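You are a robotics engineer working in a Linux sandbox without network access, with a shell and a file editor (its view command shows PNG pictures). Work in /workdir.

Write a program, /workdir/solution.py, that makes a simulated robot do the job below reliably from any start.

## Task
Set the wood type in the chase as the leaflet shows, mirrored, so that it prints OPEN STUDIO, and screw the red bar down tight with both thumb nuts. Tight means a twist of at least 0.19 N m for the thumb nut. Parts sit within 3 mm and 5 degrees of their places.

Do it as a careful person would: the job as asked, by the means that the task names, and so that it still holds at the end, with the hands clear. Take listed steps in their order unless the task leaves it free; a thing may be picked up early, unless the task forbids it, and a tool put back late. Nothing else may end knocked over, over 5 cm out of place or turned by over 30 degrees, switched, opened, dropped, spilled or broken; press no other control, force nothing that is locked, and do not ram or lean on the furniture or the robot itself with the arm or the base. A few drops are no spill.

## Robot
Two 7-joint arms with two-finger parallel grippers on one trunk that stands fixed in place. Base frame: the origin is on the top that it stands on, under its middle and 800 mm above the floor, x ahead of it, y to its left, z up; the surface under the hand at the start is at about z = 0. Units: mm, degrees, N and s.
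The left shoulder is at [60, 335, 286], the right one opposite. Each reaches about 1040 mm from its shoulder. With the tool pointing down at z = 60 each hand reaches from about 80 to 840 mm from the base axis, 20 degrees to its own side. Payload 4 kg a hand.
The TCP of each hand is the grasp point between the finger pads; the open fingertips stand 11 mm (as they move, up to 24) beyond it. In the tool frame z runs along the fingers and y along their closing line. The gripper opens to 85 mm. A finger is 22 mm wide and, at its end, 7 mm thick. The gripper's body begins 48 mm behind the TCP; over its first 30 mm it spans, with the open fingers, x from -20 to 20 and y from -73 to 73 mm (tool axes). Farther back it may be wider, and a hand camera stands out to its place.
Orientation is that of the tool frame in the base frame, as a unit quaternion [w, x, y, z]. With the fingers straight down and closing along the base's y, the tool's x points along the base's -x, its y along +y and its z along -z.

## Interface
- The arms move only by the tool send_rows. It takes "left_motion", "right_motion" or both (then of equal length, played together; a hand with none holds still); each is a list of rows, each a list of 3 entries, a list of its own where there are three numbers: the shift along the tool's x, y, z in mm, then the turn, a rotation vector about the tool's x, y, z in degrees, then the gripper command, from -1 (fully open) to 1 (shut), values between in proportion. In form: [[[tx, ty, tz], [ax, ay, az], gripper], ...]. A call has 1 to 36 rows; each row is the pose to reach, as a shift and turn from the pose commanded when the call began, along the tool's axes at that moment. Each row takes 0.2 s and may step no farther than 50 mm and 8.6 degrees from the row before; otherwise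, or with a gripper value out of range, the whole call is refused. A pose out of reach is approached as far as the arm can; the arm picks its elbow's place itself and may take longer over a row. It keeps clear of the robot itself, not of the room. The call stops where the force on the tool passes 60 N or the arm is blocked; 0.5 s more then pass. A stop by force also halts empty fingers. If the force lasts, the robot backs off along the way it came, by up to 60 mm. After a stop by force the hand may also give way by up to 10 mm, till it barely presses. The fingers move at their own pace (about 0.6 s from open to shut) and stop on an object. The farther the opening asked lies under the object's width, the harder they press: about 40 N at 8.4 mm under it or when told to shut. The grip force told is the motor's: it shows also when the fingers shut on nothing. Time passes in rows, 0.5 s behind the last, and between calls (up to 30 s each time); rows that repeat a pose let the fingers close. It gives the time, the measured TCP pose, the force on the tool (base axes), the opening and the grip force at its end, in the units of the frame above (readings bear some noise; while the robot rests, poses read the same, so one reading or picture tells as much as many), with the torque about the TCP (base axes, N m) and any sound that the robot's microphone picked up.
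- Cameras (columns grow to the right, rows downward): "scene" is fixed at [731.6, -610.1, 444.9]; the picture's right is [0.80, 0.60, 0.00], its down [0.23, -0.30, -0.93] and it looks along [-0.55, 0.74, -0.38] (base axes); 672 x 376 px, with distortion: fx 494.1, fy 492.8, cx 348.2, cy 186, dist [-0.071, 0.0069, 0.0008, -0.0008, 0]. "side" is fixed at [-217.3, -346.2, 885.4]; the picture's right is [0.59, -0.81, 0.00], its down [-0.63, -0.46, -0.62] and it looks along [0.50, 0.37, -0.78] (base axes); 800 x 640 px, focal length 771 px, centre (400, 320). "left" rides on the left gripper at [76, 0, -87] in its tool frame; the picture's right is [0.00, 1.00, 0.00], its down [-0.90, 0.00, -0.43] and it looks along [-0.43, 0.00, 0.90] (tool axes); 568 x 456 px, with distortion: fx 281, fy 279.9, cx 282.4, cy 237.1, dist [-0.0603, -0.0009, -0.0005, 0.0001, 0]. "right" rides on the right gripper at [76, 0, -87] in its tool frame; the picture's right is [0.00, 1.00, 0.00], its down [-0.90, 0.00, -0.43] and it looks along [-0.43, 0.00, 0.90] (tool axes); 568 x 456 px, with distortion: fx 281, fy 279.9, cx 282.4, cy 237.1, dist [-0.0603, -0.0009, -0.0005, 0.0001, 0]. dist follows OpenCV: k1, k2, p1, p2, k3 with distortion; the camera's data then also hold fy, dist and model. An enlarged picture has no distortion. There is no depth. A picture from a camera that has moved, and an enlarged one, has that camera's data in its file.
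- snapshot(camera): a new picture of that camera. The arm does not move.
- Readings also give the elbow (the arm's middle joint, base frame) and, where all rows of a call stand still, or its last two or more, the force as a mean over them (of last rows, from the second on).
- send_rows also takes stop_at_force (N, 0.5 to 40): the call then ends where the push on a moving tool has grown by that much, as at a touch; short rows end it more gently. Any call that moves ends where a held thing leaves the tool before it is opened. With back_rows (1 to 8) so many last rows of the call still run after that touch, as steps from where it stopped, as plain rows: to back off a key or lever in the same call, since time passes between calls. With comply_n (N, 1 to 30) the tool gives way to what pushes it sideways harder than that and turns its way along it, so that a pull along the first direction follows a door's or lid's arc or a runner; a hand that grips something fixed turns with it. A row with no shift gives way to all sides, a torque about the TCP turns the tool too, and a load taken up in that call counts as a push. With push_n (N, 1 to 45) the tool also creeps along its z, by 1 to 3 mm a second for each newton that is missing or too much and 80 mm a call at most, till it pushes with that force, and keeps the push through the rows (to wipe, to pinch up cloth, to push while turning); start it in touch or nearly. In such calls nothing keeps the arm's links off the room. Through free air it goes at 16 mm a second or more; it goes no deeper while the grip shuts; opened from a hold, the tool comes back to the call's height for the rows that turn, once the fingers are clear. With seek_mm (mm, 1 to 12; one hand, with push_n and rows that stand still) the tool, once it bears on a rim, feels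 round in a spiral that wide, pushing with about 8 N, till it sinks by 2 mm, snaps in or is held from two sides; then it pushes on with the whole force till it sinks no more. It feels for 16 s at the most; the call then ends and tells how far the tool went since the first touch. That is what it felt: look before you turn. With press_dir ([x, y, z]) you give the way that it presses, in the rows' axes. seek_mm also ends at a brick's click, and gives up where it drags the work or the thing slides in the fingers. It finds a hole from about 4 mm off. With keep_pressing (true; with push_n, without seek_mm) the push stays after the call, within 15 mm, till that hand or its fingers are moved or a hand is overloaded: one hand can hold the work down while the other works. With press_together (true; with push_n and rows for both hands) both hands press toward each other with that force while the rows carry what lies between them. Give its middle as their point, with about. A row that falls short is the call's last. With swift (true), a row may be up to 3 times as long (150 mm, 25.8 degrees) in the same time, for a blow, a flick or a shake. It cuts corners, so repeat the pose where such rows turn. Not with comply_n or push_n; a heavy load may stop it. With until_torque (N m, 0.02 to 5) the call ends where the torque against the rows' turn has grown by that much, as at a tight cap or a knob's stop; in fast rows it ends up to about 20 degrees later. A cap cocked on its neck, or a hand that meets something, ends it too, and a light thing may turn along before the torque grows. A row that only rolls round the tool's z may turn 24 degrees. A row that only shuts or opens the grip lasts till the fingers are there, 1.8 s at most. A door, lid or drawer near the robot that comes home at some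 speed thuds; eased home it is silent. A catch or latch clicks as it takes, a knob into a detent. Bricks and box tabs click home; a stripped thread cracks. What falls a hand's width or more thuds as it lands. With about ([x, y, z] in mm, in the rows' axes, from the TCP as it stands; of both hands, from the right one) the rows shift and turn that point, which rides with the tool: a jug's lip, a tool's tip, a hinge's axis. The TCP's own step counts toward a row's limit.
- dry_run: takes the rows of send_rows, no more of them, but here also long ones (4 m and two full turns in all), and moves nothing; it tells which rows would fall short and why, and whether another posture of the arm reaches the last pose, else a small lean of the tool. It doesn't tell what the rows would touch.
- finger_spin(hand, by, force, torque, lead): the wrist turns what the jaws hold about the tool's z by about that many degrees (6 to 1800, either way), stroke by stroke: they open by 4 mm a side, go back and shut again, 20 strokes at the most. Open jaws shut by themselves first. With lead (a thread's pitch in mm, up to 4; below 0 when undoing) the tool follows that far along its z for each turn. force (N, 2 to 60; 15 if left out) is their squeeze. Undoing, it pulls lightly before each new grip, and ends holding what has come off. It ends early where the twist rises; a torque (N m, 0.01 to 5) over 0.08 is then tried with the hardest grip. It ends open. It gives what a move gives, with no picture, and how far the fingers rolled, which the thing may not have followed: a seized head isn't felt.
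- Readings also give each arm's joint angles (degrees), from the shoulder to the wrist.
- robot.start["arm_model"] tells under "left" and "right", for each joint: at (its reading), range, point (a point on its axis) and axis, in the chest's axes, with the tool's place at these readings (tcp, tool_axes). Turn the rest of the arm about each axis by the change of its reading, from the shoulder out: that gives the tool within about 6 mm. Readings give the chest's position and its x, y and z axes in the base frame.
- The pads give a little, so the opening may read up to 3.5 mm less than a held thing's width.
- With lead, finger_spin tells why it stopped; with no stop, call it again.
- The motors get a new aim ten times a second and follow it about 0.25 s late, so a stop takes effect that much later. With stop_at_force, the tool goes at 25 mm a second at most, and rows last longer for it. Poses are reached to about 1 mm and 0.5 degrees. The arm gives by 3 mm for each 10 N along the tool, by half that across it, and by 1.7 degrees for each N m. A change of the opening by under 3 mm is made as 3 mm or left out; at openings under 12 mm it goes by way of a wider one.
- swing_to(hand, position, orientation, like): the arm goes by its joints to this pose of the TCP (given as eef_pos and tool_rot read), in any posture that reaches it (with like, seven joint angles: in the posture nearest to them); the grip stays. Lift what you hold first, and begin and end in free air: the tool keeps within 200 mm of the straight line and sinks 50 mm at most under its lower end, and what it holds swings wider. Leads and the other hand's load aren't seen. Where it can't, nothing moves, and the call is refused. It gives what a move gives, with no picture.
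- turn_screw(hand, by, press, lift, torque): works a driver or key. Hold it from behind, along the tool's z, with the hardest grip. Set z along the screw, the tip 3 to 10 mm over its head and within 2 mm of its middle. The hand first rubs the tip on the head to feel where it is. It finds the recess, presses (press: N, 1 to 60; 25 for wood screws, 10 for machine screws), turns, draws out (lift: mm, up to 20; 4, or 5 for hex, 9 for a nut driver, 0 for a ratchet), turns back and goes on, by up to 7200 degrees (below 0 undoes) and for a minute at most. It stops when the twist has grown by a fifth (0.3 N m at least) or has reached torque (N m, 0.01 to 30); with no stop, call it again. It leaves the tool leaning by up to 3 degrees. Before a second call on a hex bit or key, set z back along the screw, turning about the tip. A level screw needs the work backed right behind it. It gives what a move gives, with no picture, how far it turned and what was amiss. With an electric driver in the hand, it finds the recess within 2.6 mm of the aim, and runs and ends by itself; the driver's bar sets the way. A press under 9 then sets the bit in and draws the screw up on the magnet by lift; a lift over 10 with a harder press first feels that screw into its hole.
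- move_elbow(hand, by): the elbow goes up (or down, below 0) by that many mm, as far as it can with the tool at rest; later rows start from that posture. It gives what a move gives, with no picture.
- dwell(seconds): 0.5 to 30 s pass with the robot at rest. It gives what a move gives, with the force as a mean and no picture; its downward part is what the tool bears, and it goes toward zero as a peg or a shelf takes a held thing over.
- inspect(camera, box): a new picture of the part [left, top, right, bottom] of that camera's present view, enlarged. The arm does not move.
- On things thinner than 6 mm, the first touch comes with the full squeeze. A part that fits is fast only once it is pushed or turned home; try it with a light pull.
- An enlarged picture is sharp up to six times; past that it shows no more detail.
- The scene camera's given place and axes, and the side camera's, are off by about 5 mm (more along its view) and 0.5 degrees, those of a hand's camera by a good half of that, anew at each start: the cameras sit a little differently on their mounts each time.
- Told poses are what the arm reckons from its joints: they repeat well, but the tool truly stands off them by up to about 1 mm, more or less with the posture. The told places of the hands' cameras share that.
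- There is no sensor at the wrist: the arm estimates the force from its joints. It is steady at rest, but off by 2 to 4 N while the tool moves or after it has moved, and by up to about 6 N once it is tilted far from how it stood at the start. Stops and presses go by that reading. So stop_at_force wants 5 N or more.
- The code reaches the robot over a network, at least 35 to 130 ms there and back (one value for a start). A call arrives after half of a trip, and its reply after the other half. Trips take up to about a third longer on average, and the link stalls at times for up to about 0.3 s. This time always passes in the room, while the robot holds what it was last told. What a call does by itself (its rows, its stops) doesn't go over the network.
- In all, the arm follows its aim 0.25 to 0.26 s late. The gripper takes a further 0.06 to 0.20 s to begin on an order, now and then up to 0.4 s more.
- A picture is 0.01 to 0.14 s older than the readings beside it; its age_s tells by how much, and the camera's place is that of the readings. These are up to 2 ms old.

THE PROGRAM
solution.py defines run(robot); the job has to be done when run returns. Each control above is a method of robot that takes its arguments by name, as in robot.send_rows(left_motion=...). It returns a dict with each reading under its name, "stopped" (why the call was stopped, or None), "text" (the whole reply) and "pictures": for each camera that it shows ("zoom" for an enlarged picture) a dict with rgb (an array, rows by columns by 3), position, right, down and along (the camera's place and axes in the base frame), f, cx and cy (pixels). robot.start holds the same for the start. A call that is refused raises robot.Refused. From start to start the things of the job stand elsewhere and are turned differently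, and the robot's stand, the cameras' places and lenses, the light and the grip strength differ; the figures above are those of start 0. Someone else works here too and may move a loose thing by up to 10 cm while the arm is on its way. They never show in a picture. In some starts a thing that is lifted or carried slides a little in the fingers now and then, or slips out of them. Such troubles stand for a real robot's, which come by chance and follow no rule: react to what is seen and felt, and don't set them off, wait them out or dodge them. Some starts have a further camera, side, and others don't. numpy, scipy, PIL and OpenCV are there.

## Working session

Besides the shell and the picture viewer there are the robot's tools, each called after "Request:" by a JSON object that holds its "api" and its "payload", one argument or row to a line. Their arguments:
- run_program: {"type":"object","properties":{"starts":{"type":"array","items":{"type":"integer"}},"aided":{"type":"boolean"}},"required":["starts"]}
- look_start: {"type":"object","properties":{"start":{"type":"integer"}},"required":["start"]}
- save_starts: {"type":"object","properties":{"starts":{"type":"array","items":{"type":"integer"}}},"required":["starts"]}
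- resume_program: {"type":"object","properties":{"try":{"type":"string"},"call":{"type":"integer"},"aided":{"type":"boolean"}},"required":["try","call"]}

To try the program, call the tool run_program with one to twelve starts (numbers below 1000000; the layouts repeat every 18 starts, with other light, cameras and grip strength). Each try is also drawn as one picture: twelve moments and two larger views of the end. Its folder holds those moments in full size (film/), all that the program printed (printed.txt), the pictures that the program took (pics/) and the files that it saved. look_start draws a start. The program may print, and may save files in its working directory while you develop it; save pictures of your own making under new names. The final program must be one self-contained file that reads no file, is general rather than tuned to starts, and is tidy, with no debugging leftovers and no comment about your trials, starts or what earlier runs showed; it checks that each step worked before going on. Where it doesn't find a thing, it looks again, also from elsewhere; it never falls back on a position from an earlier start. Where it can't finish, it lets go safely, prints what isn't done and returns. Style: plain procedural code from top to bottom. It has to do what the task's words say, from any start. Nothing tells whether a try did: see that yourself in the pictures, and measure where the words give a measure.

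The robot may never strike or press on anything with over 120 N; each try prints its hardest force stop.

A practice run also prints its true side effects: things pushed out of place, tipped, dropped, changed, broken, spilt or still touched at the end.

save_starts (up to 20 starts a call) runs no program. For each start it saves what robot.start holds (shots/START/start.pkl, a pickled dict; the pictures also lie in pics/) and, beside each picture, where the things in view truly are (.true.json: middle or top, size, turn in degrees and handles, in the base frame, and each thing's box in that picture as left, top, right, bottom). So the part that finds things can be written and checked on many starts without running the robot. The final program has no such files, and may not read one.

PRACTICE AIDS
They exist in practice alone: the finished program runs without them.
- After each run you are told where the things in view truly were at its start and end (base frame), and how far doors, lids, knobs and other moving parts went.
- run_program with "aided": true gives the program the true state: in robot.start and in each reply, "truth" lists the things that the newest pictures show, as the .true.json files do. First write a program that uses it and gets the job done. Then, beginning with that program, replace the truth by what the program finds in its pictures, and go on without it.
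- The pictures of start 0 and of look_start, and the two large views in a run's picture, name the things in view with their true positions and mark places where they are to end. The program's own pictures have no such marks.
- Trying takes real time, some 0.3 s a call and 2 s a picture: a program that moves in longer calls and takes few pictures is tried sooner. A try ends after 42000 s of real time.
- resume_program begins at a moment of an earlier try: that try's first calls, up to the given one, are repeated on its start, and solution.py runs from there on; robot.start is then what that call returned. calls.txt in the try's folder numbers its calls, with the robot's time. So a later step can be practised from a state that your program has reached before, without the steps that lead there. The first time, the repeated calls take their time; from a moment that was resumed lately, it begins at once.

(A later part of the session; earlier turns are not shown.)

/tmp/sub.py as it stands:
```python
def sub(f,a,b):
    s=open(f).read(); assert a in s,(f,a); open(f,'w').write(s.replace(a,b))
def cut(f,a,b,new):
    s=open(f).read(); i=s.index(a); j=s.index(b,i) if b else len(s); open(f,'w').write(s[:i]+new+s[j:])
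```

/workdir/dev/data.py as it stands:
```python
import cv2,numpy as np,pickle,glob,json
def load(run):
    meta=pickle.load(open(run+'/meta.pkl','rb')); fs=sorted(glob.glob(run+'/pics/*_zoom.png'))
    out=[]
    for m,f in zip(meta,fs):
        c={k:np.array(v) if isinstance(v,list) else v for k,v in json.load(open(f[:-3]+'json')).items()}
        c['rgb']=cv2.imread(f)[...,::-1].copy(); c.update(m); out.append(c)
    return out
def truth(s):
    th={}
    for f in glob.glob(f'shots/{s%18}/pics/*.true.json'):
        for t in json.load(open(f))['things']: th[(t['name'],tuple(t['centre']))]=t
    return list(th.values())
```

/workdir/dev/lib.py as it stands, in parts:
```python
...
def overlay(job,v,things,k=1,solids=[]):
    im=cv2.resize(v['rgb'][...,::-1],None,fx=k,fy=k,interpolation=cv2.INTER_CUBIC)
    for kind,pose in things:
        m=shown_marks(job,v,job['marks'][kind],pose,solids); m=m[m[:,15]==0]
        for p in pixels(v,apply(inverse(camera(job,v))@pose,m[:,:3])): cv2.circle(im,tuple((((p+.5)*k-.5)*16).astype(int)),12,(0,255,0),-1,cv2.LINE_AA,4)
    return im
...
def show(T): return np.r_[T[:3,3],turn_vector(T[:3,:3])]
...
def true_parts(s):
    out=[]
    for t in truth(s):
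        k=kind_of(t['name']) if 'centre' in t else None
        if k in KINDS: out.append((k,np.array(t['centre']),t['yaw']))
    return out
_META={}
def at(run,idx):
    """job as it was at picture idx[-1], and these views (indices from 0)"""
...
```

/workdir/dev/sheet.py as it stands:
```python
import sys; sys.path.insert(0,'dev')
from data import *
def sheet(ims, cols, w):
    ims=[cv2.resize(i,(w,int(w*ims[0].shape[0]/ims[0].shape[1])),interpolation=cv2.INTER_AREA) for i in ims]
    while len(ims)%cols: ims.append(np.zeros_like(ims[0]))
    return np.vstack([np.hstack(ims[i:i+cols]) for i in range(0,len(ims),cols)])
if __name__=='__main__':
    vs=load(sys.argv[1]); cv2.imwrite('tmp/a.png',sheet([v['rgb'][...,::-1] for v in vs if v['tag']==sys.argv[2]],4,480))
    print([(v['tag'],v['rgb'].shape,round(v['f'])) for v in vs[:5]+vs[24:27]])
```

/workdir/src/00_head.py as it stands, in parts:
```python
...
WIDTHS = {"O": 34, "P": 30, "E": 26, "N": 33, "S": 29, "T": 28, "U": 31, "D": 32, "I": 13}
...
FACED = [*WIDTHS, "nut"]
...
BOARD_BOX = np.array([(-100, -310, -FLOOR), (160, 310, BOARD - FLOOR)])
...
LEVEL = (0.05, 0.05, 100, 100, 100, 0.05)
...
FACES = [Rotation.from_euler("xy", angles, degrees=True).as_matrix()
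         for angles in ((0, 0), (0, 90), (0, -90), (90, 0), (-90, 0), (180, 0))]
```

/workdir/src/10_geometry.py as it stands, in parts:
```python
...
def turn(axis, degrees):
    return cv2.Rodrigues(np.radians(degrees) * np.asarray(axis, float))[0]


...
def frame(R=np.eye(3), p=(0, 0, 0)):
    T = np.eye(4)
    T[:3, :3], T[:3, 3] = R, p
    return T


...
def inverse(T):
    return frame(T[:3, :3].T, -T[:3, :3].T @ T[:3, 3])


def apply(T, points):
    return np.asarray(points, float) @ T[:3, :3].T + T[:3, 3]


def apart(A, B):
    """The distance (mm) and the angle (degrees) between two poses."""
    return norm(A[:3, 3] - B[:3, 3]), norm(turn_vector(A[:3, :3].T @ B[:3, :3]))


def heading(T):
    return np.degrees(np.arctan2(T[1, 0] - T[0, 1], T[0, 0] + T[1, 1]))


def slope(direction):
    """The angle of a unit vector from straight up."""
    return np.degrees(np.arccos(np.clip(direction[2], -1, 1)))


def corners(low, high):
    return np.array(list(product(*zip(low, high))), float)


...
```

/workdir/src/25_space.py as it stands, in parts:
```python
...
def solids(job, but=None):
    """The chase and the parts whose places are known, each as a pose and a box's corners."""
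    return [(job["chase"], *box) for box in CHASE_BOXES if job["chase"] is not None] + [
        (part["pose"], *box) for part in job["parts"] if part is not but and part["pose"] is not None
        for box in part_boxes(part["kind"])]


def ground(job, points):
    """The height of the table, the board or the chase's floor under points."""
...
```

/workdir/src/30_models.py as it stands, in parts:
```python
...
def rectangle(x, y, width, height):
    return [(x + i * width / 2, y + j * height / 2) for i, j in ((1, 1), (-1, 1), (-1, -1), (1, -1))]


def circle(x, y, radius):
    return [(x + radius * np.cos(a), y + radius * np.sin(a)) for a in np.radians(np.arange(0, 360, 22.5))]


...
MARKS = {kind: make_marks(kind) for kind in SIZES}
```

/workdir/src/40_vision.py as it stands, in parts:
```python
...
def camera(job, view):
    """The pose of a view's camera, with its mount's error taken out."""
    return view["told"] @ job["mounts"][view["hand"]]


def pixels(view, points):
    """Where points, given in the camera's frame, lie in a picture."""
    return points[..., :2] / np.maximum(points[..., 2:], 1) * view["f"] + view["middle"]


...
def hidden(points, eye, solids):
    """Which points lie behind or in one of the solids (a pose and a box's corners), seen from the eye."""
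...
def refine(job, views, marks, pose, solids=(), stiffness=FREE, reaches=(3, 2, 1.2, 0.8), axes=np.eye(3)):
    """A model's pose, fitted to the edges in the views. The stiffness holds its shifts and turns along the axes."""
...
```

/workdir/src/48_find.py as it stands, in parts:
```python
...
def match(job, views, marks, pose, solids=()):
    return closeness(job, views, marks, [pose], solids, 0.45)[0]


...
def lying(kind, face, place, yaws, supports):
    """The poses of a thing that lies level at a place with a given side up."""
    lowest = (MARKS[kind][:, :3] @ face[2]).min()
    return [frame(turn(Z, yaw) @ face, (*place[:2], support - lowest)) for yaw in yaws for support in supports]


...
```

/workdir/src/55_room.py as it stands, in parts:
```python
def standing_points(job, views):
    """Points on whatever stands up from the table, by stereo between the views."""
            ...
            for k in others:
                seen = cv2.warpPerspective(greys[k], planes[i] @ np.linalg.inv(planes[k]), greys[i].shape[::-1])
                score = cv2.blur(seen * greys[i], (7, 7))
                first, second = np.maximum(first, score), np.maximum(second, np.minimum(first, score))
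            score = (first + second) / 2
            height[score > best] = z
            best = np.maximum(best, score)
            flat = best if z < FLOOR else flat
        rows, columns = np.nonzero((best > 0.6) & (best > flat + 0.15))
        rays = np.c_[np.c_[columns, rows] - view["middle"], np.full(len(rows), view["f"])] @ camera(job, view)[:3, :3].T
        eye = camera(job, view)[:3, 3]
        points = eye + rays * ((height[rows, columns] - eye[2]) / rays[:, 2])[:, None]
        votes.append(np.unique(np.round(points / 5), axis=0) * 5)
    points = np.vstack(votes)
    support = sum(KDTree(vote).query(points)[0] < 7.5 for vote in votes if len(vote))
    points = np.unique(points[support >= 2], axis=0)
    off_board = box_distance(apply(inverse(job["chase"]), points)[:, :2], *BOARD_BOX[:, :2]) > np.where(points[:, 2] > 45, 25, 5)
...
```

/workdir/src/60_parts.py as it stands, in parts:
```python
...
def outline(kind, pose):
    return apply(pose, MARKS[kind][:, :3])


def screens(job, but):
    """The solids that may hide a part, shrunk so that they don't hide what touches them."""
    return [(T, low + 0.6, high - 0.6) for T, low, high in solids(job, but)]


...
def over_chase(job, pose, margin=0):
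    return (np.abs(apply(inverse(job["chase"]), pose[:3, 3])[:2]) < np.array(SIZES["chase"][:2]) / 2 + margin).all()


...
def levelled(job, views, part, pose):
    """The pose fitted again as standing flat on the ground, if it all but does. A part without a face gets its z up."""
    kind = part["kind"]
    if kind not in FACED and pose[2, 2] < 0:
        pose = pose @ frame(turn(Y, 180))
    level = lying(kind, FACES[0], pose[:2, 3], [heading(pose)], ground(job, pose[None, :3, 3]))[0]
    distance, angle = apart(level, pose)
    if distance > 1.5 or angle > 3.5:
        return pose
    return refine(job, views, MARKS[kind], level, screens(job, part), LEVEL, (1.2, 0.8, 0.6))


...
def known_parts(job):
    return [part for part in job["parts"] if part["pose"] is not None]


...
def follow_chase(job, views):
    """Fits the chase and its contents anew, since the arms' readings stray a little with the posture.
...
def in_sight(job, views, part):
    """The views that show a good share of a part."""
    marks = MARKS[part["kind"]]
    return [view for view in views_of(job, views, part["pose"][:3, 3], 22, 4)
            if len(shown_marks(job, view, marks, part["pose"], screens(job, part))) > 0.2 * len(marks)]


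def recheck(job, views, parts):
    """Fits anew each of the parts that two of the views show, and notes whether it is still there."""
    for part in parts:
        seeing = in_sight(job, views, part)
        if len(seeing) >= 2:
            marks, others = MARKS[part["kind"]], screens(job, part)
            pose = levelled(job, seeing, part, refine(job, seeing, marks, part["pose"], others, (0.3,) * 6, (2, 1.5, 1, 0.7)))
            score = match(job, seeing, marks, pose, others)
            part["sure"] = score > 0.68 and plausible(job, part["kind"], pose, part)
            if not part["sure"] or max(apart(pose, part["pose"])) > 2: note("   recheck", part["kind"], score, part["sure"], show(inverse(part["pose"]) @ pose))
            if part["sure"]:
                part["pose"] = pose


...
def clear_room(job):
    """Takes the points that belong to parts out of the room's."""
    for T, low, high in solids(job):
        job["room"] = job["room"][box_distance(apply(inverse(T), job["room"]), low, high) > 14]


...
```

```bash
cd /workdir && cat dev/lib.py dev/brief.py dev/sub.py dev/par.sh dev/t_plan.py dev/t_inv.py build.sh; ls runs tmp | head -120
```

```text
import glob,sys,time,pickle,json
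sys.path.insert(0,'/workdir/dev')
for _f in sorted(glob.glob('/workdir/src/*.py')): exec(compile(open(_f).read(),_f,'exec'))
np.set_printoptions(precision=2,suppress=True,linewidth=200)
from data import load,truth
from sheet import sheet
RUNS={int(r.split('start')[1]):r for r in glob.glob('/workdir/runs/01[012]_start*')}
def kind_of(name):
    if name.startswith('letter'): return name.split()[1].upper()
    return name.split()[-1]
_MARKS=MARKS
def offline(s):
    job=dict(marks=_MARKS,mounts={h:np.eye(4) for h in HANDS})
    views=[]
    for p in load(RUNS[s]):
        v=make_view(p,p['hand'],p['tool'],p['opening']); v['rgb']=p['rgb']; v['tag']=p['tag']; v['q']=p['q']; v['tool']=p['tool']; views.append(v)
    return job,views
def true_chase(s):
    c=[t for t in truth(s) if 'strip' in t['name']][0]['centre']; return shift(c[0]-63-68.5,c[1],12)
def true_pose(t): return frame(turn(Z,t['yaw']),t['centre'])
def overlay(job,v,things,k=1,solids=[]):
    im=cv2.resize(v['rgb'][...,::-1],None,fx=k,fy=k,interpolation=cv2.INTER_CUBIC)
    for kind,pose in things:
        m=shown_marks(job,v,job['marks'][kind],pose,solids); m=m[m[:,15]==0]
        for p in pixels(v,apply(inverse(camera(job,v))@pose,m[:,:3])): cv2.circle(im,tuple((((p+.5)*k-.5)*16).astype(int)),12,(0,255,0),-1,cv2.LINE_AA,4)
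    return im
def crop(job,v,im,P,half,size=300):
    k=im.shape[1]/v['rgb'].shape[1]; c=apply(inverse(camera(job,v)),P); u=(pixels(v,c)+.5)*k; r=half*v['f']/c[2]*k
    return cv2.warpAffine(im,np.array([[2*r/size,0,u[0]-r],[0,2*r/size,u[1]-r]]),(size,size),flags=cv2.INTER_LINEAR|cv2.WARP_INVERSE_MAP)
CELLS=grid(600,64)+(280,20,0); CELLS=CELLS[abs(CELLS[:,0]-280)<270]
VERBOSE=[False]
def note(*a):
    if VERBOSE[0]: print(*[round(float(x),2) if isinstance(x,(float,np.floating)) else x for x in a],flush=True)
def show(T): return np.r_[T[:3,3],turn_vector(T[:3,:3])]
KINDS=[*LINES[0],*LINES[1],'strip','bar','nut','nut']
def from_run(run,upto=None):
    """job (state at the last picture) and views of a run"""
    data=load(run); last=data[-1 if upto is None else upto]; s=int(run.split('start')[1])
    start=pickle.load(open('/workdir/shots/%d/start.pkl'%(s%18),'rb'))
    class R: pass
    R.start=start
    job=dict(marks=_MARKS,mounts=last['mounts'],chase=last['chase'],parts=[dict(kind=k,pose=None,sure=False) for k in KINDS],false=[],held=None,robot=R,reading=start,room=np.zeros((0,3)))
    views=[]
    for p in data:
        v=make_view(p,p['hand'],p['tool'],p['opening']); v.update({k:p[k] for k in ('rgb','tag','q','tool','parts','held','chase')}); views.append(v)
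        for y in (-335,335): v['solids'].append((frame(p=(60,y,286)),-np.r_[42,42,286],np.full(3,42)))
    return job,views,s
def true_parts(s):
    out=[]
    for t in truth(s):
        k=kind_of(t['name']) if 'centre' in t else None
        if k in KINDS: out.append((k,np.array(t['centre']),t['yaw']))
    return out
_META={}
def at(run,idx):
    """job as it was at picture idx[-1], and these views (indices from 0)"""
    if run not in _META: _META[run]=pickle.load(open(run+'/meta.pkl','rb')),sorted(glob.glob(run+'/pics/*_zoom.png'))
    meta,fs=_META[run]; last=meta[idx[-1]]; s=int(run.split('start')[1])
    start=pickle.load(open('/workdir/shots/%d/start.pkl'%(s%18),'rb'))
    class R: pass
    R.start=start
    job=dict(marks=_MARKS,mounts=last['mounts'],chase=last['chase'],parts=[dict(p) for p in last['parts']],false=[],failed=[],held=last['held'] and dict(last['held']),robot=R,reading=dict(start),room=np.float64(next((m['room'] for m in meta[idx[-1]::-1] if m.get('room') is not None),np.zeros((0,3)))),slots=make_slots())
    q=Rotation.from_matrix(last['tool'][:3,:3]).as_quat(); h=last['hand']
    job['reading'].update({h+'_eef_pos':last['tool'][:3,3],h+'_tool_rot':[q[3],*q[:3]],h+'_finger_gap':last['opening'],**{a+'_joint angles':last['q'][a] for a in HANDS}})
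    views=[]
    for i in idx:
        p={k:np.array(v) if isinstance(v,list) else v for k,v in json.load(open(fs[i][:-3]+'json')).items()}; p['rgb']=cv2.imread(fs[i])[...,::-1].copy(); m=meta[i]
        v=make_view(p,m['hand'],m['tool'],m['opening']); v.update(rgb=p['rgb'],tool=m['tool'],tag=m['tag']); views.append(v)
    return job,views
"""brief.py run...: what was unusual in a run's printout"""
import sys,re,glob
for run in sys.argv[1:]:
  for d in sorted(glob.glob('runs/'+run+'*')):
    L=open(d+'/printed.txt').read().splitlines(); out=[]; steps=0
    for l in L:
        t=re.sub(r'\s+',' ',re.sub(r'^\[(\d+) #(\d+)\]',r'#\2',l)); w=t.split()
        if len(w)<2: continue
        if 'step' in w: steps+=1
        k=w[1]; keep=False
        if not l.startswith('['): keep=True
        elif k in('send','no','SLIPPED','pushed','spin'): keep=True
        elif k=='plan': keep='staged' in t
        elif k=='recognise': keep=w[2]!=w[4] or float(w[5])<0.72
        elif k=='reach': keep=float(w[4])<0.6
        elif k=='load':
            n=[float(x) for x in re.findall(r'-?\d+\.\d*',t)]; keep=max(n[:2])<0.6 or max(abs(x) for x in n[2:])>2
        elif k=='gripped': keep=abs(float(w[2])-float(w[3]))>1.5
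        elif len(w)>3 and w[2]=='step': keep='None' in t or int(w[3])>4
        elif k=='found': keep=steps>0
        if keep: out.append(t[:150].replace('the force on the tool changed by as much as was asked','force').replace('stopped in row','row'))
    print('==',d,steps,'steps',L[-2][:12] if len(L)>1 else ''); print('\n'.join(out))
def sub(f,a,b):
    s=open(f).read(); assert a in s,(f,a); open(f,'w').write(s.replace(a,b))
def cut(f,a,b,new):
    s=open(f).read(); i=s.index(a); j=s.index(b,i) if b else len(s); open(f,'w').write(s[:i]+new+s[j:])
#!/bin/bash
# usage: par.sh script  (all 18 layouts on two cores)
export OMP_NUM_THREADS=1 OPENBLAS_NUM_THREADS=1 OPENCV_FOR_THREADS_NUM=1
python3 $1 $(seq 0 8) > /tmp/o1 2>&1 & python3 $1 $(seq 9 17) > /tmp/o2 2>&1; wait; cat /tmp/o1 /tmp/o2
exec(open('/workdir/dev/lib.py').read())
R=sorted(glob.glob('runs/01[4-7]_start*/room.pkl'))
R={int(r.split('start')[1].split('/')[0])%18:r[:-9] for r in R}
LOG=[]
def note(*a): LOG.append(a)
for n in map(int,sys.argv[1:]):
    if n not in R: continue
    job,views,s=from_run(R[n]); job['parts']=pickle.load(open(f'tmp/inv{n}.pkl','rb')); job['room']=pickle.load(open(f'tmp/room{n}.pkl','rb')); clear_room(job)
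    job['slots']=make_slots(); job['failed']=[]; out=[]; t0=time.time()
    close=[v for v in views[56:] if v['tag']=='close']; T=true_parts(s)
    for slot in job['slots']:
        part=part_for(job,slot); LOG.clear(); k=part['kind']; vs=[v for v in close if norm(apply(v['tool'],(55,0,95))-part['pose'][:3,3])<62 and norm(apply(v['tool'],(55,0,95))[:2]-part['pose'][:2,3])>40][:]
        vs=[v for v in vs if norm(pixels(v,apply(inverse(camera(job,v)),part['pose'][:3,3]))-(284,226))<70][-2:]
        txt=k[:3]
        if len(vs)==2:
            recheck(job,vs,[part]); ok=recognise(job,vs,part); sc=[l for l in LOG if 'recognise' in l[0]][0]
            if not ok: out.append(txt+' NOT %s %.2f'%(sc[3],sc[4])); 
            if part['pose'] is None: continue
            e=min(norm(c-part['pose'][:3,3]) for kk,c,y in T if kk==k); txt+=' %.2f'%sc[4]+(' e%.1f'%e if e>2 else '')
        t=time.time(); w=plan(job,part,slot)
        if w is None: txt+=' NOPLAN'
        else:
            l=[l for l in LOG if 'plan' in l[0]][-1]
            if l[2]!='final' or l[3]>0: txt+=' %s %s c%.1f'%(w[0][0],l[2],l[3])
        if time.time()-t>3: txt+=' %ds'%(time.time()-t)
        out.append(txt); part['pose']=job['chase']@slot['pose']; part['sure']=True
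    print(s,'%ds'%(time.time()-t0),'|'.join(out))
exec(open('/workdir/dev/lib.py').read())
R=sorted(glob.glob('runs/01[4-7]_start*/room.pkl'))+['runs/014_start7/room.pkl']
R={int(r.split('start')[1].split('/')[0])%18:r[:-9] for r in R}
LOG=[]
def note(*a): LOG.append(a)
for n in map(int,sys.argv[1:]):
    if n not in R: continue
    job,views,s=from_run(R[n]); LOG.clear()
    t=time.time(); find_parts(job,[v for v in views if v['tag']!='close'],work_cells()); T=true_parts(s); out=[]
    for (_,k,sc,p,sl) in LOG:
        kk,c,y=min(T,key=lambda x:norm(x[1]-p)+5*(x[0]!=k)); e=norm(c-p)
        out.append('%s %.2f'%(k[:3],sc)+(' <%d'%sl if sl>4 else '')+(' !!%s %.0f'%(kk,e) if e>3 or kk!=k else ''))
    print(s,'%ds'%(time.time()-t),'|'.join(out),'LOST' if lost_kinds(job) else '',*lost_kinds(job))
    pickle.dump(job['parts'],open(f'tmp/inv{n}.pkl','wb'))
#!/bin/bash
# build.sh [extra dev files]: solution.py = src/*.py + dev/debug.py + extras
cd /workdir; cat src/*.py dev/debug.py "$@" > solution.py; python3 -m py_compile solution.py && wc -l solution.py
runs:
002_start0
003_start0
004_start0
005_start7
006_start7
007_start7
008_start9
009_start9
010_start0
010_start4
011_start1
011_start2
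011_start3
011_start5
011_start6
011_start7
011_start8
011_start9
012_start10
012_start11
012_start12
012_start13
012_start14
012_start15
012_start16
012_start17
013_start11
013_start7
014_start7
015_start18
015_start22
015_start29
016_start19
016_start20
016_start21
016_start22
016_start23
016_start24
016_start26
016_start27
016_start28
016_start30
016_start31
016_start32
017_start7
018_start33
018_start34
018_start35
018_start38
018_start40
018_start50

tmp:
a.png
b.png
cal.pkl
cal0.pkl
cal1.pkl
cal10.pkl
cal11.pkl
cal12.pkl
cal13.pkl
cal14.pkl
cal15.pkl
cal16.pkl
cal17.pkl
cal2.pkl
cal3.pkl
cal4.pkl
cal5.pkl
cal6.pkl
cal7.pkl
cal8.pkl
cal9.pkl
col.npy
inv0.pkl
inv1.pkl
inv10.pkl
inv11.pkl
inv12.pkl
inv13.pkl
inv3.pkl
inv5.pkl
inv6.pkl
inv7.pkl
inv8.pkl
inv9.pkl
m.png
m2.png
parts0.pkl
parts10.pkl
parts3.pkl
parts4.pkl
parts7.pkl
parts8.pkl
room0.npy
room0.pkl
room1.pkl
room10.npy
room10.pkl
room11.pkl
room12.npy
room12.pkl
room13.pkl
room15.npy
room3.pkl
room4.npy
room5.pkl
room6.pkl
room8.pkl
room9.pkl
x.npy
x2.npy
```

```bash
cd /workdir && ls runs/018_start33 | head -20; ls runs/018_start33/film | head -20; grep -n -i "strip" runs/018_start33/printed.txt | head -50 | cut -c1-190
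```

```text
calls.txt
film
film.png
meta.pkl
pics
printed.txt
solution.py
00_0s.png
01_32s.png
02_48s.png
03_97s.png
04_154s.png
05_192s.png
06_225s.png
07_278s.png
08_347s.png
09_438s.png
10_515s.png
11_639s.png
3:[114 #57]    found strip 0.9 [383.84 150.27  18.68] 0
47:[276 #73]    recheck strip 0.89 True [-1.09 -0.19 -1.68  0.    0.    0.02]
88:[459 #93]    recheck strip 0.92 True [ 0.57 -0.91  2.07 -0.52  0.16 -0.  ]
101:[503 #99] strip step 1 [384.22 151.69  17.  ]
103:[506 #101]    recognise strip as strip 0.92 0.92 [ 0.15  0.15 -0.08  0.93 -0.15 -0.02] 0
104:[506 #101]    plan strip final 0.0 4
105:[508 #102]    reach strip left 0.96 [ 0.01 -0.22] 29.0
109:[534 #103]    landing strip [-0.3  -0.32  0.1 ] [-1.2, 0.3, 1.4]
110:[538 #103] strip step 2 [253.98 150.52  20.14]
113:[555 #105]    pushed strip [ 1. -0.  0.] 19.93 2.7 [-6.0, 0.1, 1.0]
114:[558 #105] strip step 3 [273.62 151.47  20.  ]
116:[562 #107]    recheck strip 0.91 True [ 0.59  0.62  0.76  4.32 -0.07 -0.07]
118:[562 #107] strip step 4 [274.78 150.91  20.76]
121:[568 #109] strip step 5 [274.84 151.15  20.7 ]
124:[573 #111] strip step 6 [275.02 150.95  21.38]
127:[578 #113] strip step 7 [274.99 150.8   21.33]
130:[584 #115] strip step 8 [275.04 150.99  21.59]
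133:[589 #117] strip step 9 [274.98 150.83  21.07]
136:[594 #119] strip step 10 [274.87 150.81  21.27]
139:[600 #121] strip step 11 [274.91 150.69  20.72]
142:[605 #123] strip step 12 [274.86 150.49  20.57]
145:[610 #125] strip step 13 [274.77 150.08  20.6 ]
148:[616 #127] strip step 14 [274.79 150.19  20.6 ]
151:[621 #129] strip step 15 [274.75 150.27  20.41]
154:[626 #131] strip step 16 [274.74 149.89  20.17]
157:Not done: strip, S, T, O, I, D, U, bar, nut, nut
```

View /workdir/start0/pics/000_side.png

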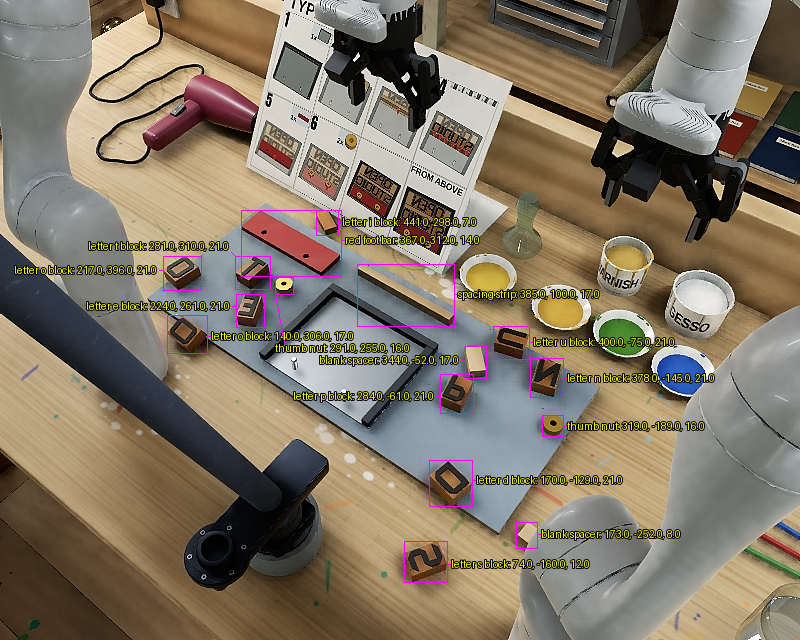

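```bash
cd /workdir && cat > dev/x.py <<'EOF'
exec(open('/workdir/dev/lib.py').read())
job,views=at('runs/018_start33',[105,106,107,108])
p=[p for p in job['parts'] if p['kind']=='strip'][0]
ims=[overlay(job,v,[('strip',p['pose'])],1,screens(job,p)) for v in views]
print([i.shape for i in ims])
cv2.imwrite('tmp/a.png',np.vstack([np.hstack(ims[:2]),np.hstack([v['rgb'][...,::-1] for v in views[:2]])]))
EOF
python3 dev/x.py; sed -n 110,130p runs/018_start33/printed.txt | cut -c1-170
```

```text
[(453, 568, 3), (453, 568, 3), (453, 568, 3), (453, 568, 3)]
[538 #103] strip step 2 [253.98 150.52  20.14]
[542 #105]    chase [-0.01  0.04 -0.45  0.15]
[542 #105]    misfit [-19.93   0.77  -0.  ] 0.06
[555 #105]    pushed strip [ 1. -0.  0.] 19.93 2.7 [-6.0, 0.1, 1.0]
[558 #105] strip step 3 [273.62 151.47  20.  ]
[562 #107]    chase [ 0.55 -0.02 -1.29  0.14]
[562 #107]    recheck strip 0.91 True [ 0.59  0.62  0.76  4.32 -0.07 -0.07]
[562 #107]    misfit [0.61 0.18 0.76] 4.33
[562 #107] strip step 4 [274.78 150.91  20.76]
[568 #109]    chase [ 0.01 -0.15 -1.23 -0.04]
[568 #109]    misfit [0.67 0.59 0.7 ] 5.41
[568 #109] strip step 5 [274.84 151.15  20.7 ]
[573 #111]    chase [ 0.11  0.07 -1.47 -0.08]
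[573 #111]    misfit [0.74 0.35 1.38] 5.59
[573 #111] strip step 6 [275.02 150.95  21.38]
[578 #113]    chase [-0.06  0.01 -1.56  0.01]
[578 #113]    misfit [0.77 0.18 1.33] 5.89
[578 #113] strip step 7 [274.99 150.8   21.33]
[584 #115]    chase [ 0.01  0.15 -1.46 -0.01]
[584 #115]    misfit [0.81 0.22 1.59] 6.0
[584 #115] strip step 8 [275.04 150.99  21.59]
```

View /workdir/tmp/a.png

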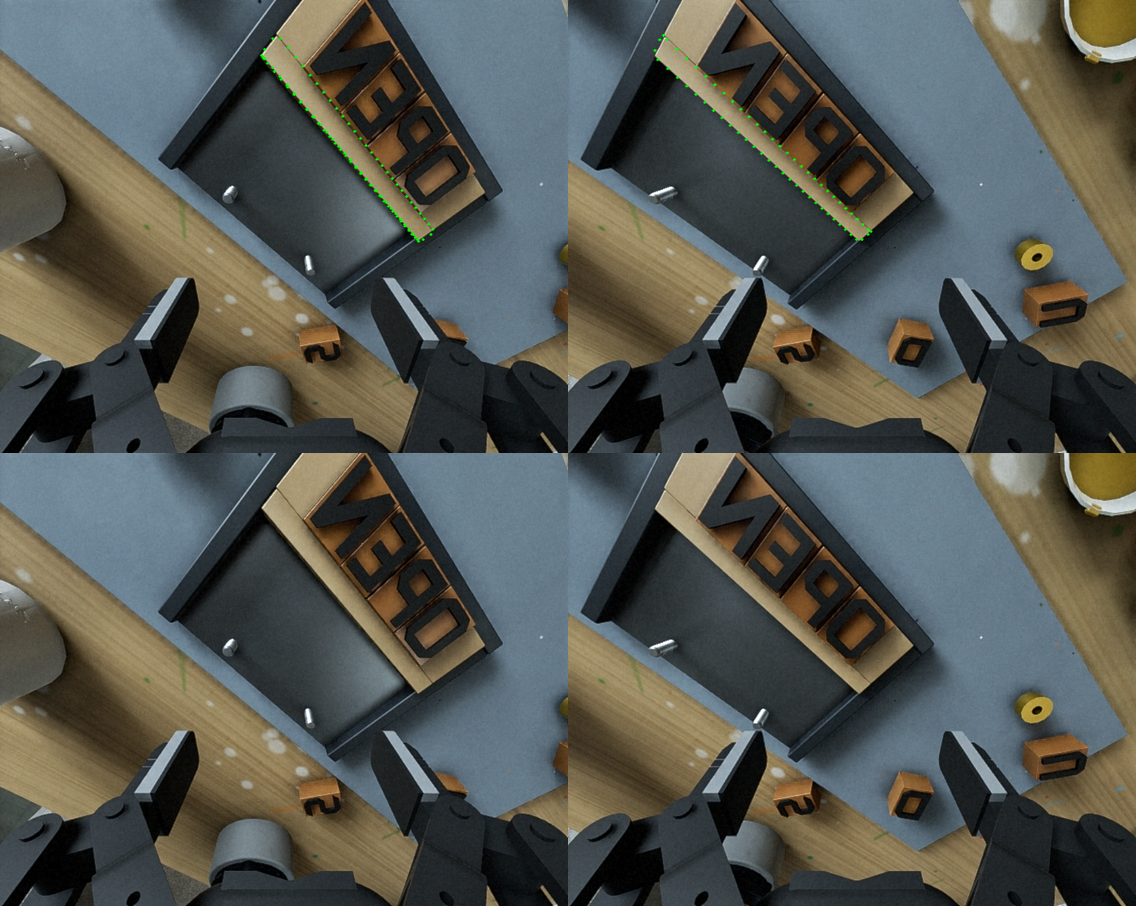

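```bash
cd /workdir && cat > dev/t_level.py <<'EOF'
exec(open('/workdir/dev/lib.py').read())
for run in sys.argv[1:]:
    at(run,[0]); meta=_META[run][0]; i=60; rows=[]
    while i<len(meta)-2:
        a,b=meta[i],meta[i+1]
        if a['tag']==b['tag']=='close' and a['opening']>84 and b['opening']>84 and not a['held'] and abs(apart(a['tool'],b['tool'])[0]-100)<4:
            job,views=at(run,[i,i+1])
            if any(over_chase(job,frame(p=apply(a['tool'],(55,0,95))),40) for _ in [0]): follow_chase(job,views)
            for part in known_parts(job):
                seeing=in_sight(job,views,part)
                if len(seeing)<2: continue
                kind=part['kind']; marks,others=MARKS[kind],screens(job,part)
                free=refine(job,seeing,marks,part['pose'],others,(0.3,)*6,(2,1.5,1,0.7))
                if kind not in FACED and free[2,2]<0: free=free@frame(turn(Y,180))
                level=lying(kind,FACES[0],free[:2,3],[heading(free)],ground(job,free[None,:3,3]))[0]
                d=np.abs(outline(kind,level)-outline(kind,free))[:,2].max()
                lv=refine(job,seeing,marks,level,others,LEVEL,(1.5,1.2,0.8,0.6))
                rows.append((i,kind,over_chase(job,free),d,slope(free[:3,2]),match(job,seeing,marks,free,others),match(job,seeing,marks,lv,others),len(seeing)))
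            i+=2
        else: i+=1
    pickle.dump(rows,open('tmp/level_%s.pkl'%run.split('/')[-1],'wb')); print(run,len(rows))
EOF
export OMP_NUM_THREADS=1 OPENBLAS_NUM_THREADS=1; (python3 dev/t_level.py runs/018_start33 runs/018_start34 runs/018_start35 & python3 dev/t_level.py runs/018_start38 runs/018_start40 runs/018_start50; wait)
cat > dev/x.py <<'EOF'
import pickle,glob,numpy as np
R=[(f[-6:-4],)+r for f in glob.glob('tmp/level_*') for r in pickle.load(open(f,'rb'))]
R=[r for r in R if r[6]>0.66]
for lo,hi in((0,1),(1,2),(2,3),(3,4),(4,6),(6,10),(10,99)):
    S=[r for r in R if lo<=r[4]<hi]
    if S: print(lo,hi,len(S),np.round(np.percentile([r[6]-r[7] for r in S],[0,10,50,90,99,100]),2))
for r in R:
    if 2.5<r[4]<9 and r[1]%3==0: print(r[0],r[1],r[2],r[3],'d%.1f s%.0f free %.2f level %.2f'%r[4:8])
EOF
python3 dev/x.py | head -70
```

```text
runs/018_start38 176
runs/018_start40 62
runs/018_start50 57
runs/018_start33 42
runs/018_start34 197
runs/018_start35 104
0 1 316 [-0.07 -0.01  0.    0.02  0.05  0.07]
1 2 221 [-0.04  0.    0.02  0.05  0.09  0.21]
2 3 28 [-0.05 -0.01  0.03  0.12  0.16  0.16]
3 4 12 [-0.1  -0.09 -0.03  0.07  0.11  0.11]
10 99 23 [0.05 0.14 0.22 0.39 0.42 0.42]
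40 114 E True d2.6 s1 free 0.70 level 0.64
38 114 I False d2.8 s0 free 0.87 level 0.71
38 156 spacer True d3.7 s10 free 0.91 level 0.93
38 171 spacer True d4.0 s9 free 0.85 level 0.90
38 177 spacer True d2.6 s9 free 0.88 level 0.91
38 177 I False d3.3 s1 free 0.74 level 0.76
38 183 spacer True d2.9 s8 free 0.94 level 0.81
38 189 spacer True d4.0 s8 free 0.83 level 0.93
38 189 I False d2.6 s0 free 0.74 level 0.74
```

```bash
cd /workdir && python3 - <<'EOF'
exec(open('dev/sub.py').read())
sub('src/60_parts.py','''    distance, angle = apart(level, pose)
    if distance > 1.5 or angle > 3.5:
        return pose
    return refine(job, views, MARKS[kind], level, screens(job, part), LEVEL, (1.2, 0.8, 0.6))''','''    if np.abs(outline(kind, level) - outline(kind, pose)).max() > 5 or apart(level, pose)[1] > (4 if kind in WIDTHS else 14):
        return pose
    return refine(job, views, MARKS[kind], level, screens(job, part), LEVEL, (1.5, 1.2, 0.8, 0.6))''')
sub('src/60_parts.py','''            pose = levelled(job, seeing, part, refine(job, seeing, marks, part["pose"], others, (0.3,) * 6, (2, 1.5, 1, 0.7)))
            score = match(job, seeing, marks, pose, others)
''','''            pose = refine(job, seeing, marks, part["pose"], others, (0.3,) * 6, (2, 1.5, 1, 0.7))
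            score = match(job, seeing, marks, pose, others)
''')
sub('src/60_parts.py','''            if part["sure"]:
                part["pose"] = pose
''','''            if part["sure"]:
                part["pose"] = levelled(job, seeing, part, pose)
''')
EOF
grep -n "D step" runs/018_start35/printed.txt | head -3;  grep -n "S step" runs/018_start50/printed.txt | head -3; tail -8 runs/018_start35/printed.txt | cut -c1-160
cat > dev/top.py <<'EOF'
def top_view(job,centre,half=200,size=600):
    im=np.full((size,size,3),255,np.uint8); k=size/2/half
    P=lambda p:(int(size/2-(p[1]-centre[1])*k),int(size/2-(p[0]-centre[0])*k))
    for p in job['room'][np.argsort(job['room'][:,2])]:
        c=cv2.applyColorMap(np.uint8([[min(255,p[2]*1.2)]]),cv2.COLORMAP_JET)[0,0]; cv2.circle(im,P(p),3,tuple(map(int,c)),-1)
    for T,lo,hi in solids(job)+[(job['chase'],*BOARD_BOX)]:
        cv2.polylines(im,[cv2.convexHull(np.int32([P(p) for p in apply(T,corners(lo,hi))]))],True,(0,0,0),1)
    for p in known_parts(job): cv2.putText(im,p['kind'][:2],P(p['pose'][:3,3]),0,0.5,(0,0,200),1)
    for c in ((0,0),(60,335),(60,-335)): cv2.circle(im,P(c),int(60*k),(0,150,0),1)
    return im
EOF
cat > dev/x.py <<'EOF'
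exec(open('/workdir/dev/lib.py').read()); exec(open('/workdir/dev/top.py').read())
ims=[]
for run,kind in(('runs/018_start35','D'),('runs/018_start50','S')):
    at(run,[0]); n=len(_META[run][0]); job,views=at(run,[n-1])
    p=[p for p in job['parts'] if p['kind']==kind][0]; print(show(p['pose']))
    ims.append(np.vstack([top_view(job,p['pose'][:3,3],250,568),views[0]['rgb'][...,::-1][:450]]))
cv2.imwrite('tmp/a.png',np.hstack(ims))
EOF
python3 dev/x.py
```

```text
176:[930 #187] D step 1 [  53.2  -102.76   11.5 ]
178:[942 #189] D step 2 [  52.5  -102.65   11.5 ]
180:[949 #191] D step 3 [  52.68 -102.71   11.5 ]
107:[504 #104] S step 1 [ 124.93 -150.9    11.5 ]
109:[517 #106] S step 2 [ 124.89 -151.31   11.5 ]
111:[526 #108] S step 3 [ 124.91 -151.26   11.5 ]
[1027 #213]    recognise D as D 0.82 0.82 [ 0.49 -0.14  0.51 -0.    0.    0.33] 0
[1027 #213] D step 14 [  52.38 -102.66   11.5 ]
[1034 #215]    recognise D as D 0.81 0.81 [ 0.07 -0.04  0.08 -0.    0.    0.04] 0
[1034 #215] D step 15 [  52.34 -102.47   11.5 ]
[1041 #217]    recognise D as D 0.83 0.81 [ 0.39 -0.12  0.38  0.    0.    0.47] 0
[1041 #217] D step 16 [  52.52 -102.71   11.5 ]
[1048 #219]    recognise D as D 0.81 0.81 [ 0.53 -0.12  0.54 -0.    0.    0.56] 0
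Not done: D, U, bar, nut, nut
[  52.52 -102.71   11.5    -0.     -0.      6.69]
[ 124.54 -151.09    9.78   -0.      0.     98.13]
```

View /workdir/tmp/a.png

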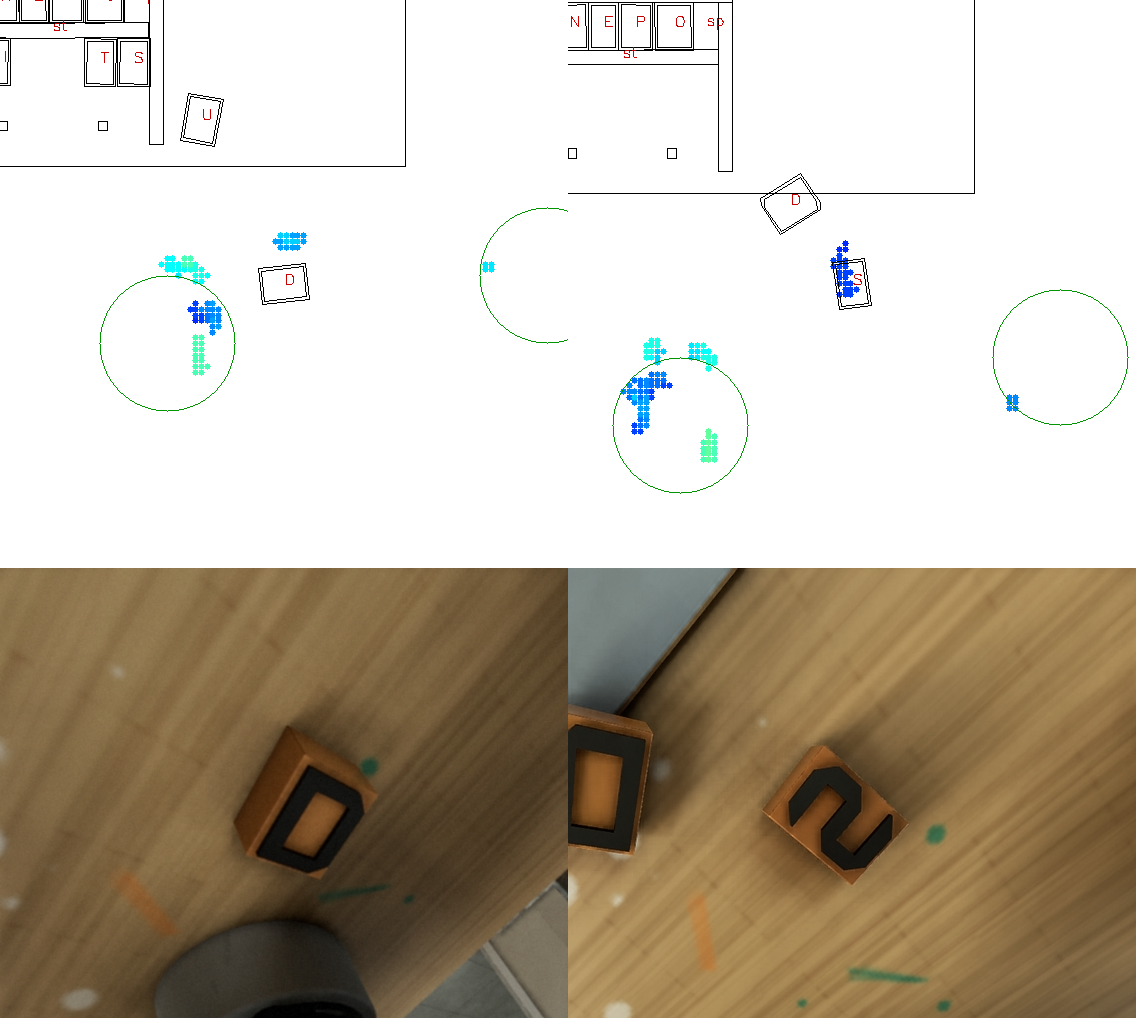

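```bash
cd /workdir && cat src/55_room.py | head -5; cat > dev/t_room.py <<'EOF'
exec(open('/workdir/dev/lib.py').read())
import os
src=open('src/55_room.py').read()
src=src.replace("        rows, columns = np.nonzero","        FL.append((flat,best,height))\n        rows, columns = np.nonzero")
exec(src)
R={}
for r in sorted(glob.glob('runs/01[4-8]_start*')):
    if os.path.exists(r+'/meta.pkl') and len(pickle.load(open(r+'/meta.pkl','rb')))>56: R[int(r.split('start')[1])%18]=r
for n in map(int,sys.argv[1:]):
    if n not in R: print(n,'none'); continue
    run=R[n]; at(run,[0]); meta=_META[run][0]
    idx=[i for i in range(48) if meta[i]['tag']=='wide']
    job,views=at(run,idx); last=at(run,[min(58,len(meta)-1)])[0]; job['chase']=last['chase']; FL=[]
    pts=standing_points(job,views)
    pickle.dump(dict(run=run,idx=idx,pts=pts,FL=[[np.float16(a) for a in f] for f in FL],parts=last['parts'],chase=last['chase']),open(f'tmp/st{n}.pkl','wb')); print(n,run,len(pts),len(known_parts(last)))
EOF
dev/par.sh dev/t_room.py
```

```text
def standing_points(job, views):
    """Points on whatever stands up from the table, by stereo between the views."""
    heights = 430 - 1 / np.linspace(1 / 430, 1 / 130, 110)
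0 runs/015_start18 5766 0
1 runs/016_start19 5918 0
2 runs/018_start38 4451 16
3 runs/016_start21 5972 0
4 runs/018_start40 6465 0
5 runs/016_start23 3755 0
6 runs/016_start24 4671 0
7 runs/017_start7 4374 16
8 runs/016_start26 4880 0
9 runs/016_start27 2829 0
10 runs/016_start28 5542 0
11 runs/015_start29 6159 0
12 runs/016_start30 4435 0
13 runs/016_start31 6364 0
14 runs/018_start50 3576 16
15 runs/018_start33 4157 16
16 runs/018_start34 3625 16
17 runs/018_start35 3995 16
```

```bash
cd /workdir && cat > dev/t_room2.py <<'EOF'
exec(open('/workdir/dev/lib.py').read()); exec(open('/workdir/dev/top.py').read())
def tv(job,keep,n):
    im=np.full((330,600,3),255,np.uint8); k=0.45
    P=lambda p:(int(300-p[1]*k),int(290-p[0]*k))
    o=np.argsort(job['room'][:,2])
    for p,g in zip(job['room'][o],keep[o]):
        if g: cv2.circle(im,P(p),1,(255,int(min(200,p[2])),0),-1)
    for p in job['room'][~keep]: cv2.circle(im,P(p),1,(0,0,255),-1)
    for T,lo,hi in solids(job)+[(job['chase'],*BOARD_BOX)]:
        cv2.polylines(im,[cv2.convexHull(np.int32([P(p) for p in apply(T,corners(lo,hi))]))],True,(0,0,0),1)
    for c in ((0,0),(60,335),(60,-335)): cv2.circle(im,P(c),int(60*k),(0,150,0),1)
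    cv2.putText(im,str(n),(5,320),0,0.6,(0,0,0),1); cv2.rectangle(im,(0,0),(599,329),(0,0,0))
    return im
ims=[]
for n in map(int,sys.argv[1:]):
    d=pickle.load(open(f'tmp/st{n}.pkl','rb')); job,views=at(d['run'],d['idx']); job['chase']=d['chase']
    job['parts']=[dict(kind=k,pose=frame(turn(Z,y),c)) for k,c,y in true_parts(n)]; job['room']=d['pts']; clear_room(job); pts=job['room']
    through=0
    for v,(flat,best,h) in zip(views,d['FL']):
        uv=np.float32(pixels(v,apply(inverse(camera(job,v)),pts)))
        clear=cv2.erode(np.float32((flat>0.45)&(flat>best-0.1)),np.ones((3,3)))
        through=through+cv2.remap(clear,uv[None],None,cv2.INTER_NEAREST)[0]
    keep=through<2
    crowd=KDTree(pts[keep]).query_ball_point(pts,20,return_length=True); keep&=crowd>=np.where(pts[:,2]>100,30,15)
    print(n,len(pts),keep.sum(),end=' | '); ims.append(tv(job,keep,n))
cv2.imwrite('tmp/a.png',np.vstack([np.hstack(ims[i:i+3]) for i in range(0,len(ims),3)]))
EOF
python3 dev/t_room2.py 0 2 4 9 10 12 14 16 17
```

```text
0 5573 4825 | 2 4296 3793 | 4 5990 5477 | 9 2697 2403 | 10 5159 4725 | 12 4121 3697 | 14 3333 2904 | 16 3472 3063 | 17 3859 3428 | 
```

View /workdir/tmp/a.png

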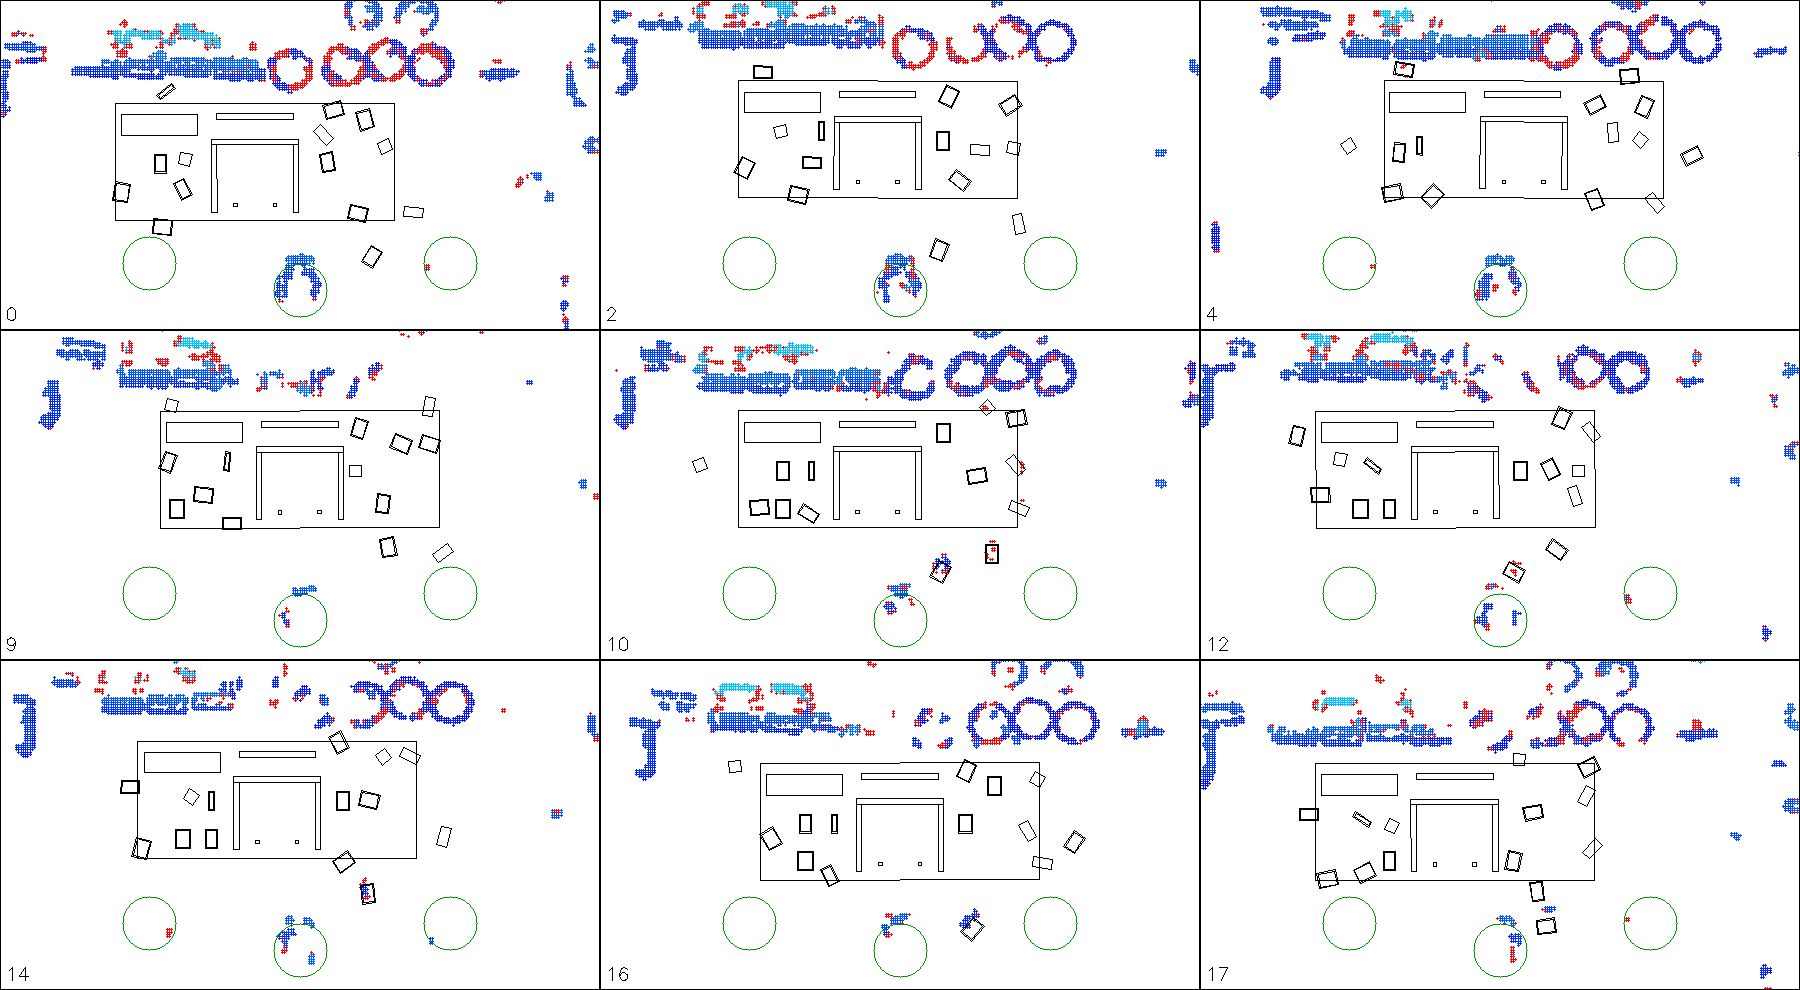

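```bash
cd /workdir && python3 - <<'EOF'
exec(open('dev/sub.py').read())
cut('dev/t_room2.py','    through=0','    crowd=','''    through=0
    for v in views:
        eye=camera(job,v)[:3,3]; feet=eye+(pts-eye)*(eye[2]/(eye[2]-pts[:,2:]))
        through=through+hidden(feet,eye,[(T,lo-4,hi+4) for T,lo,hi in solids(job)])*(hidden(pts,eye,[(T,lo-4,hi+4) for T,lo,hi in solids(job)])==0)
    keep=through<2
''')
EOF
python3 dev/t_room2.py 0 2 4 9 10 12 14 16 17 1 3 5
```

```text
0 5573 5257 | 2 4296 3994 | 4 5990 5732 | 9 2697 2425 | 10 5159 4782 | 12 4121 3794 | 14 3333 2983 | 16 3472 3083 | 17 3859 3573 | 1 5517 5223 | 3 5771 5501 | 5 3535 3178 | 
```

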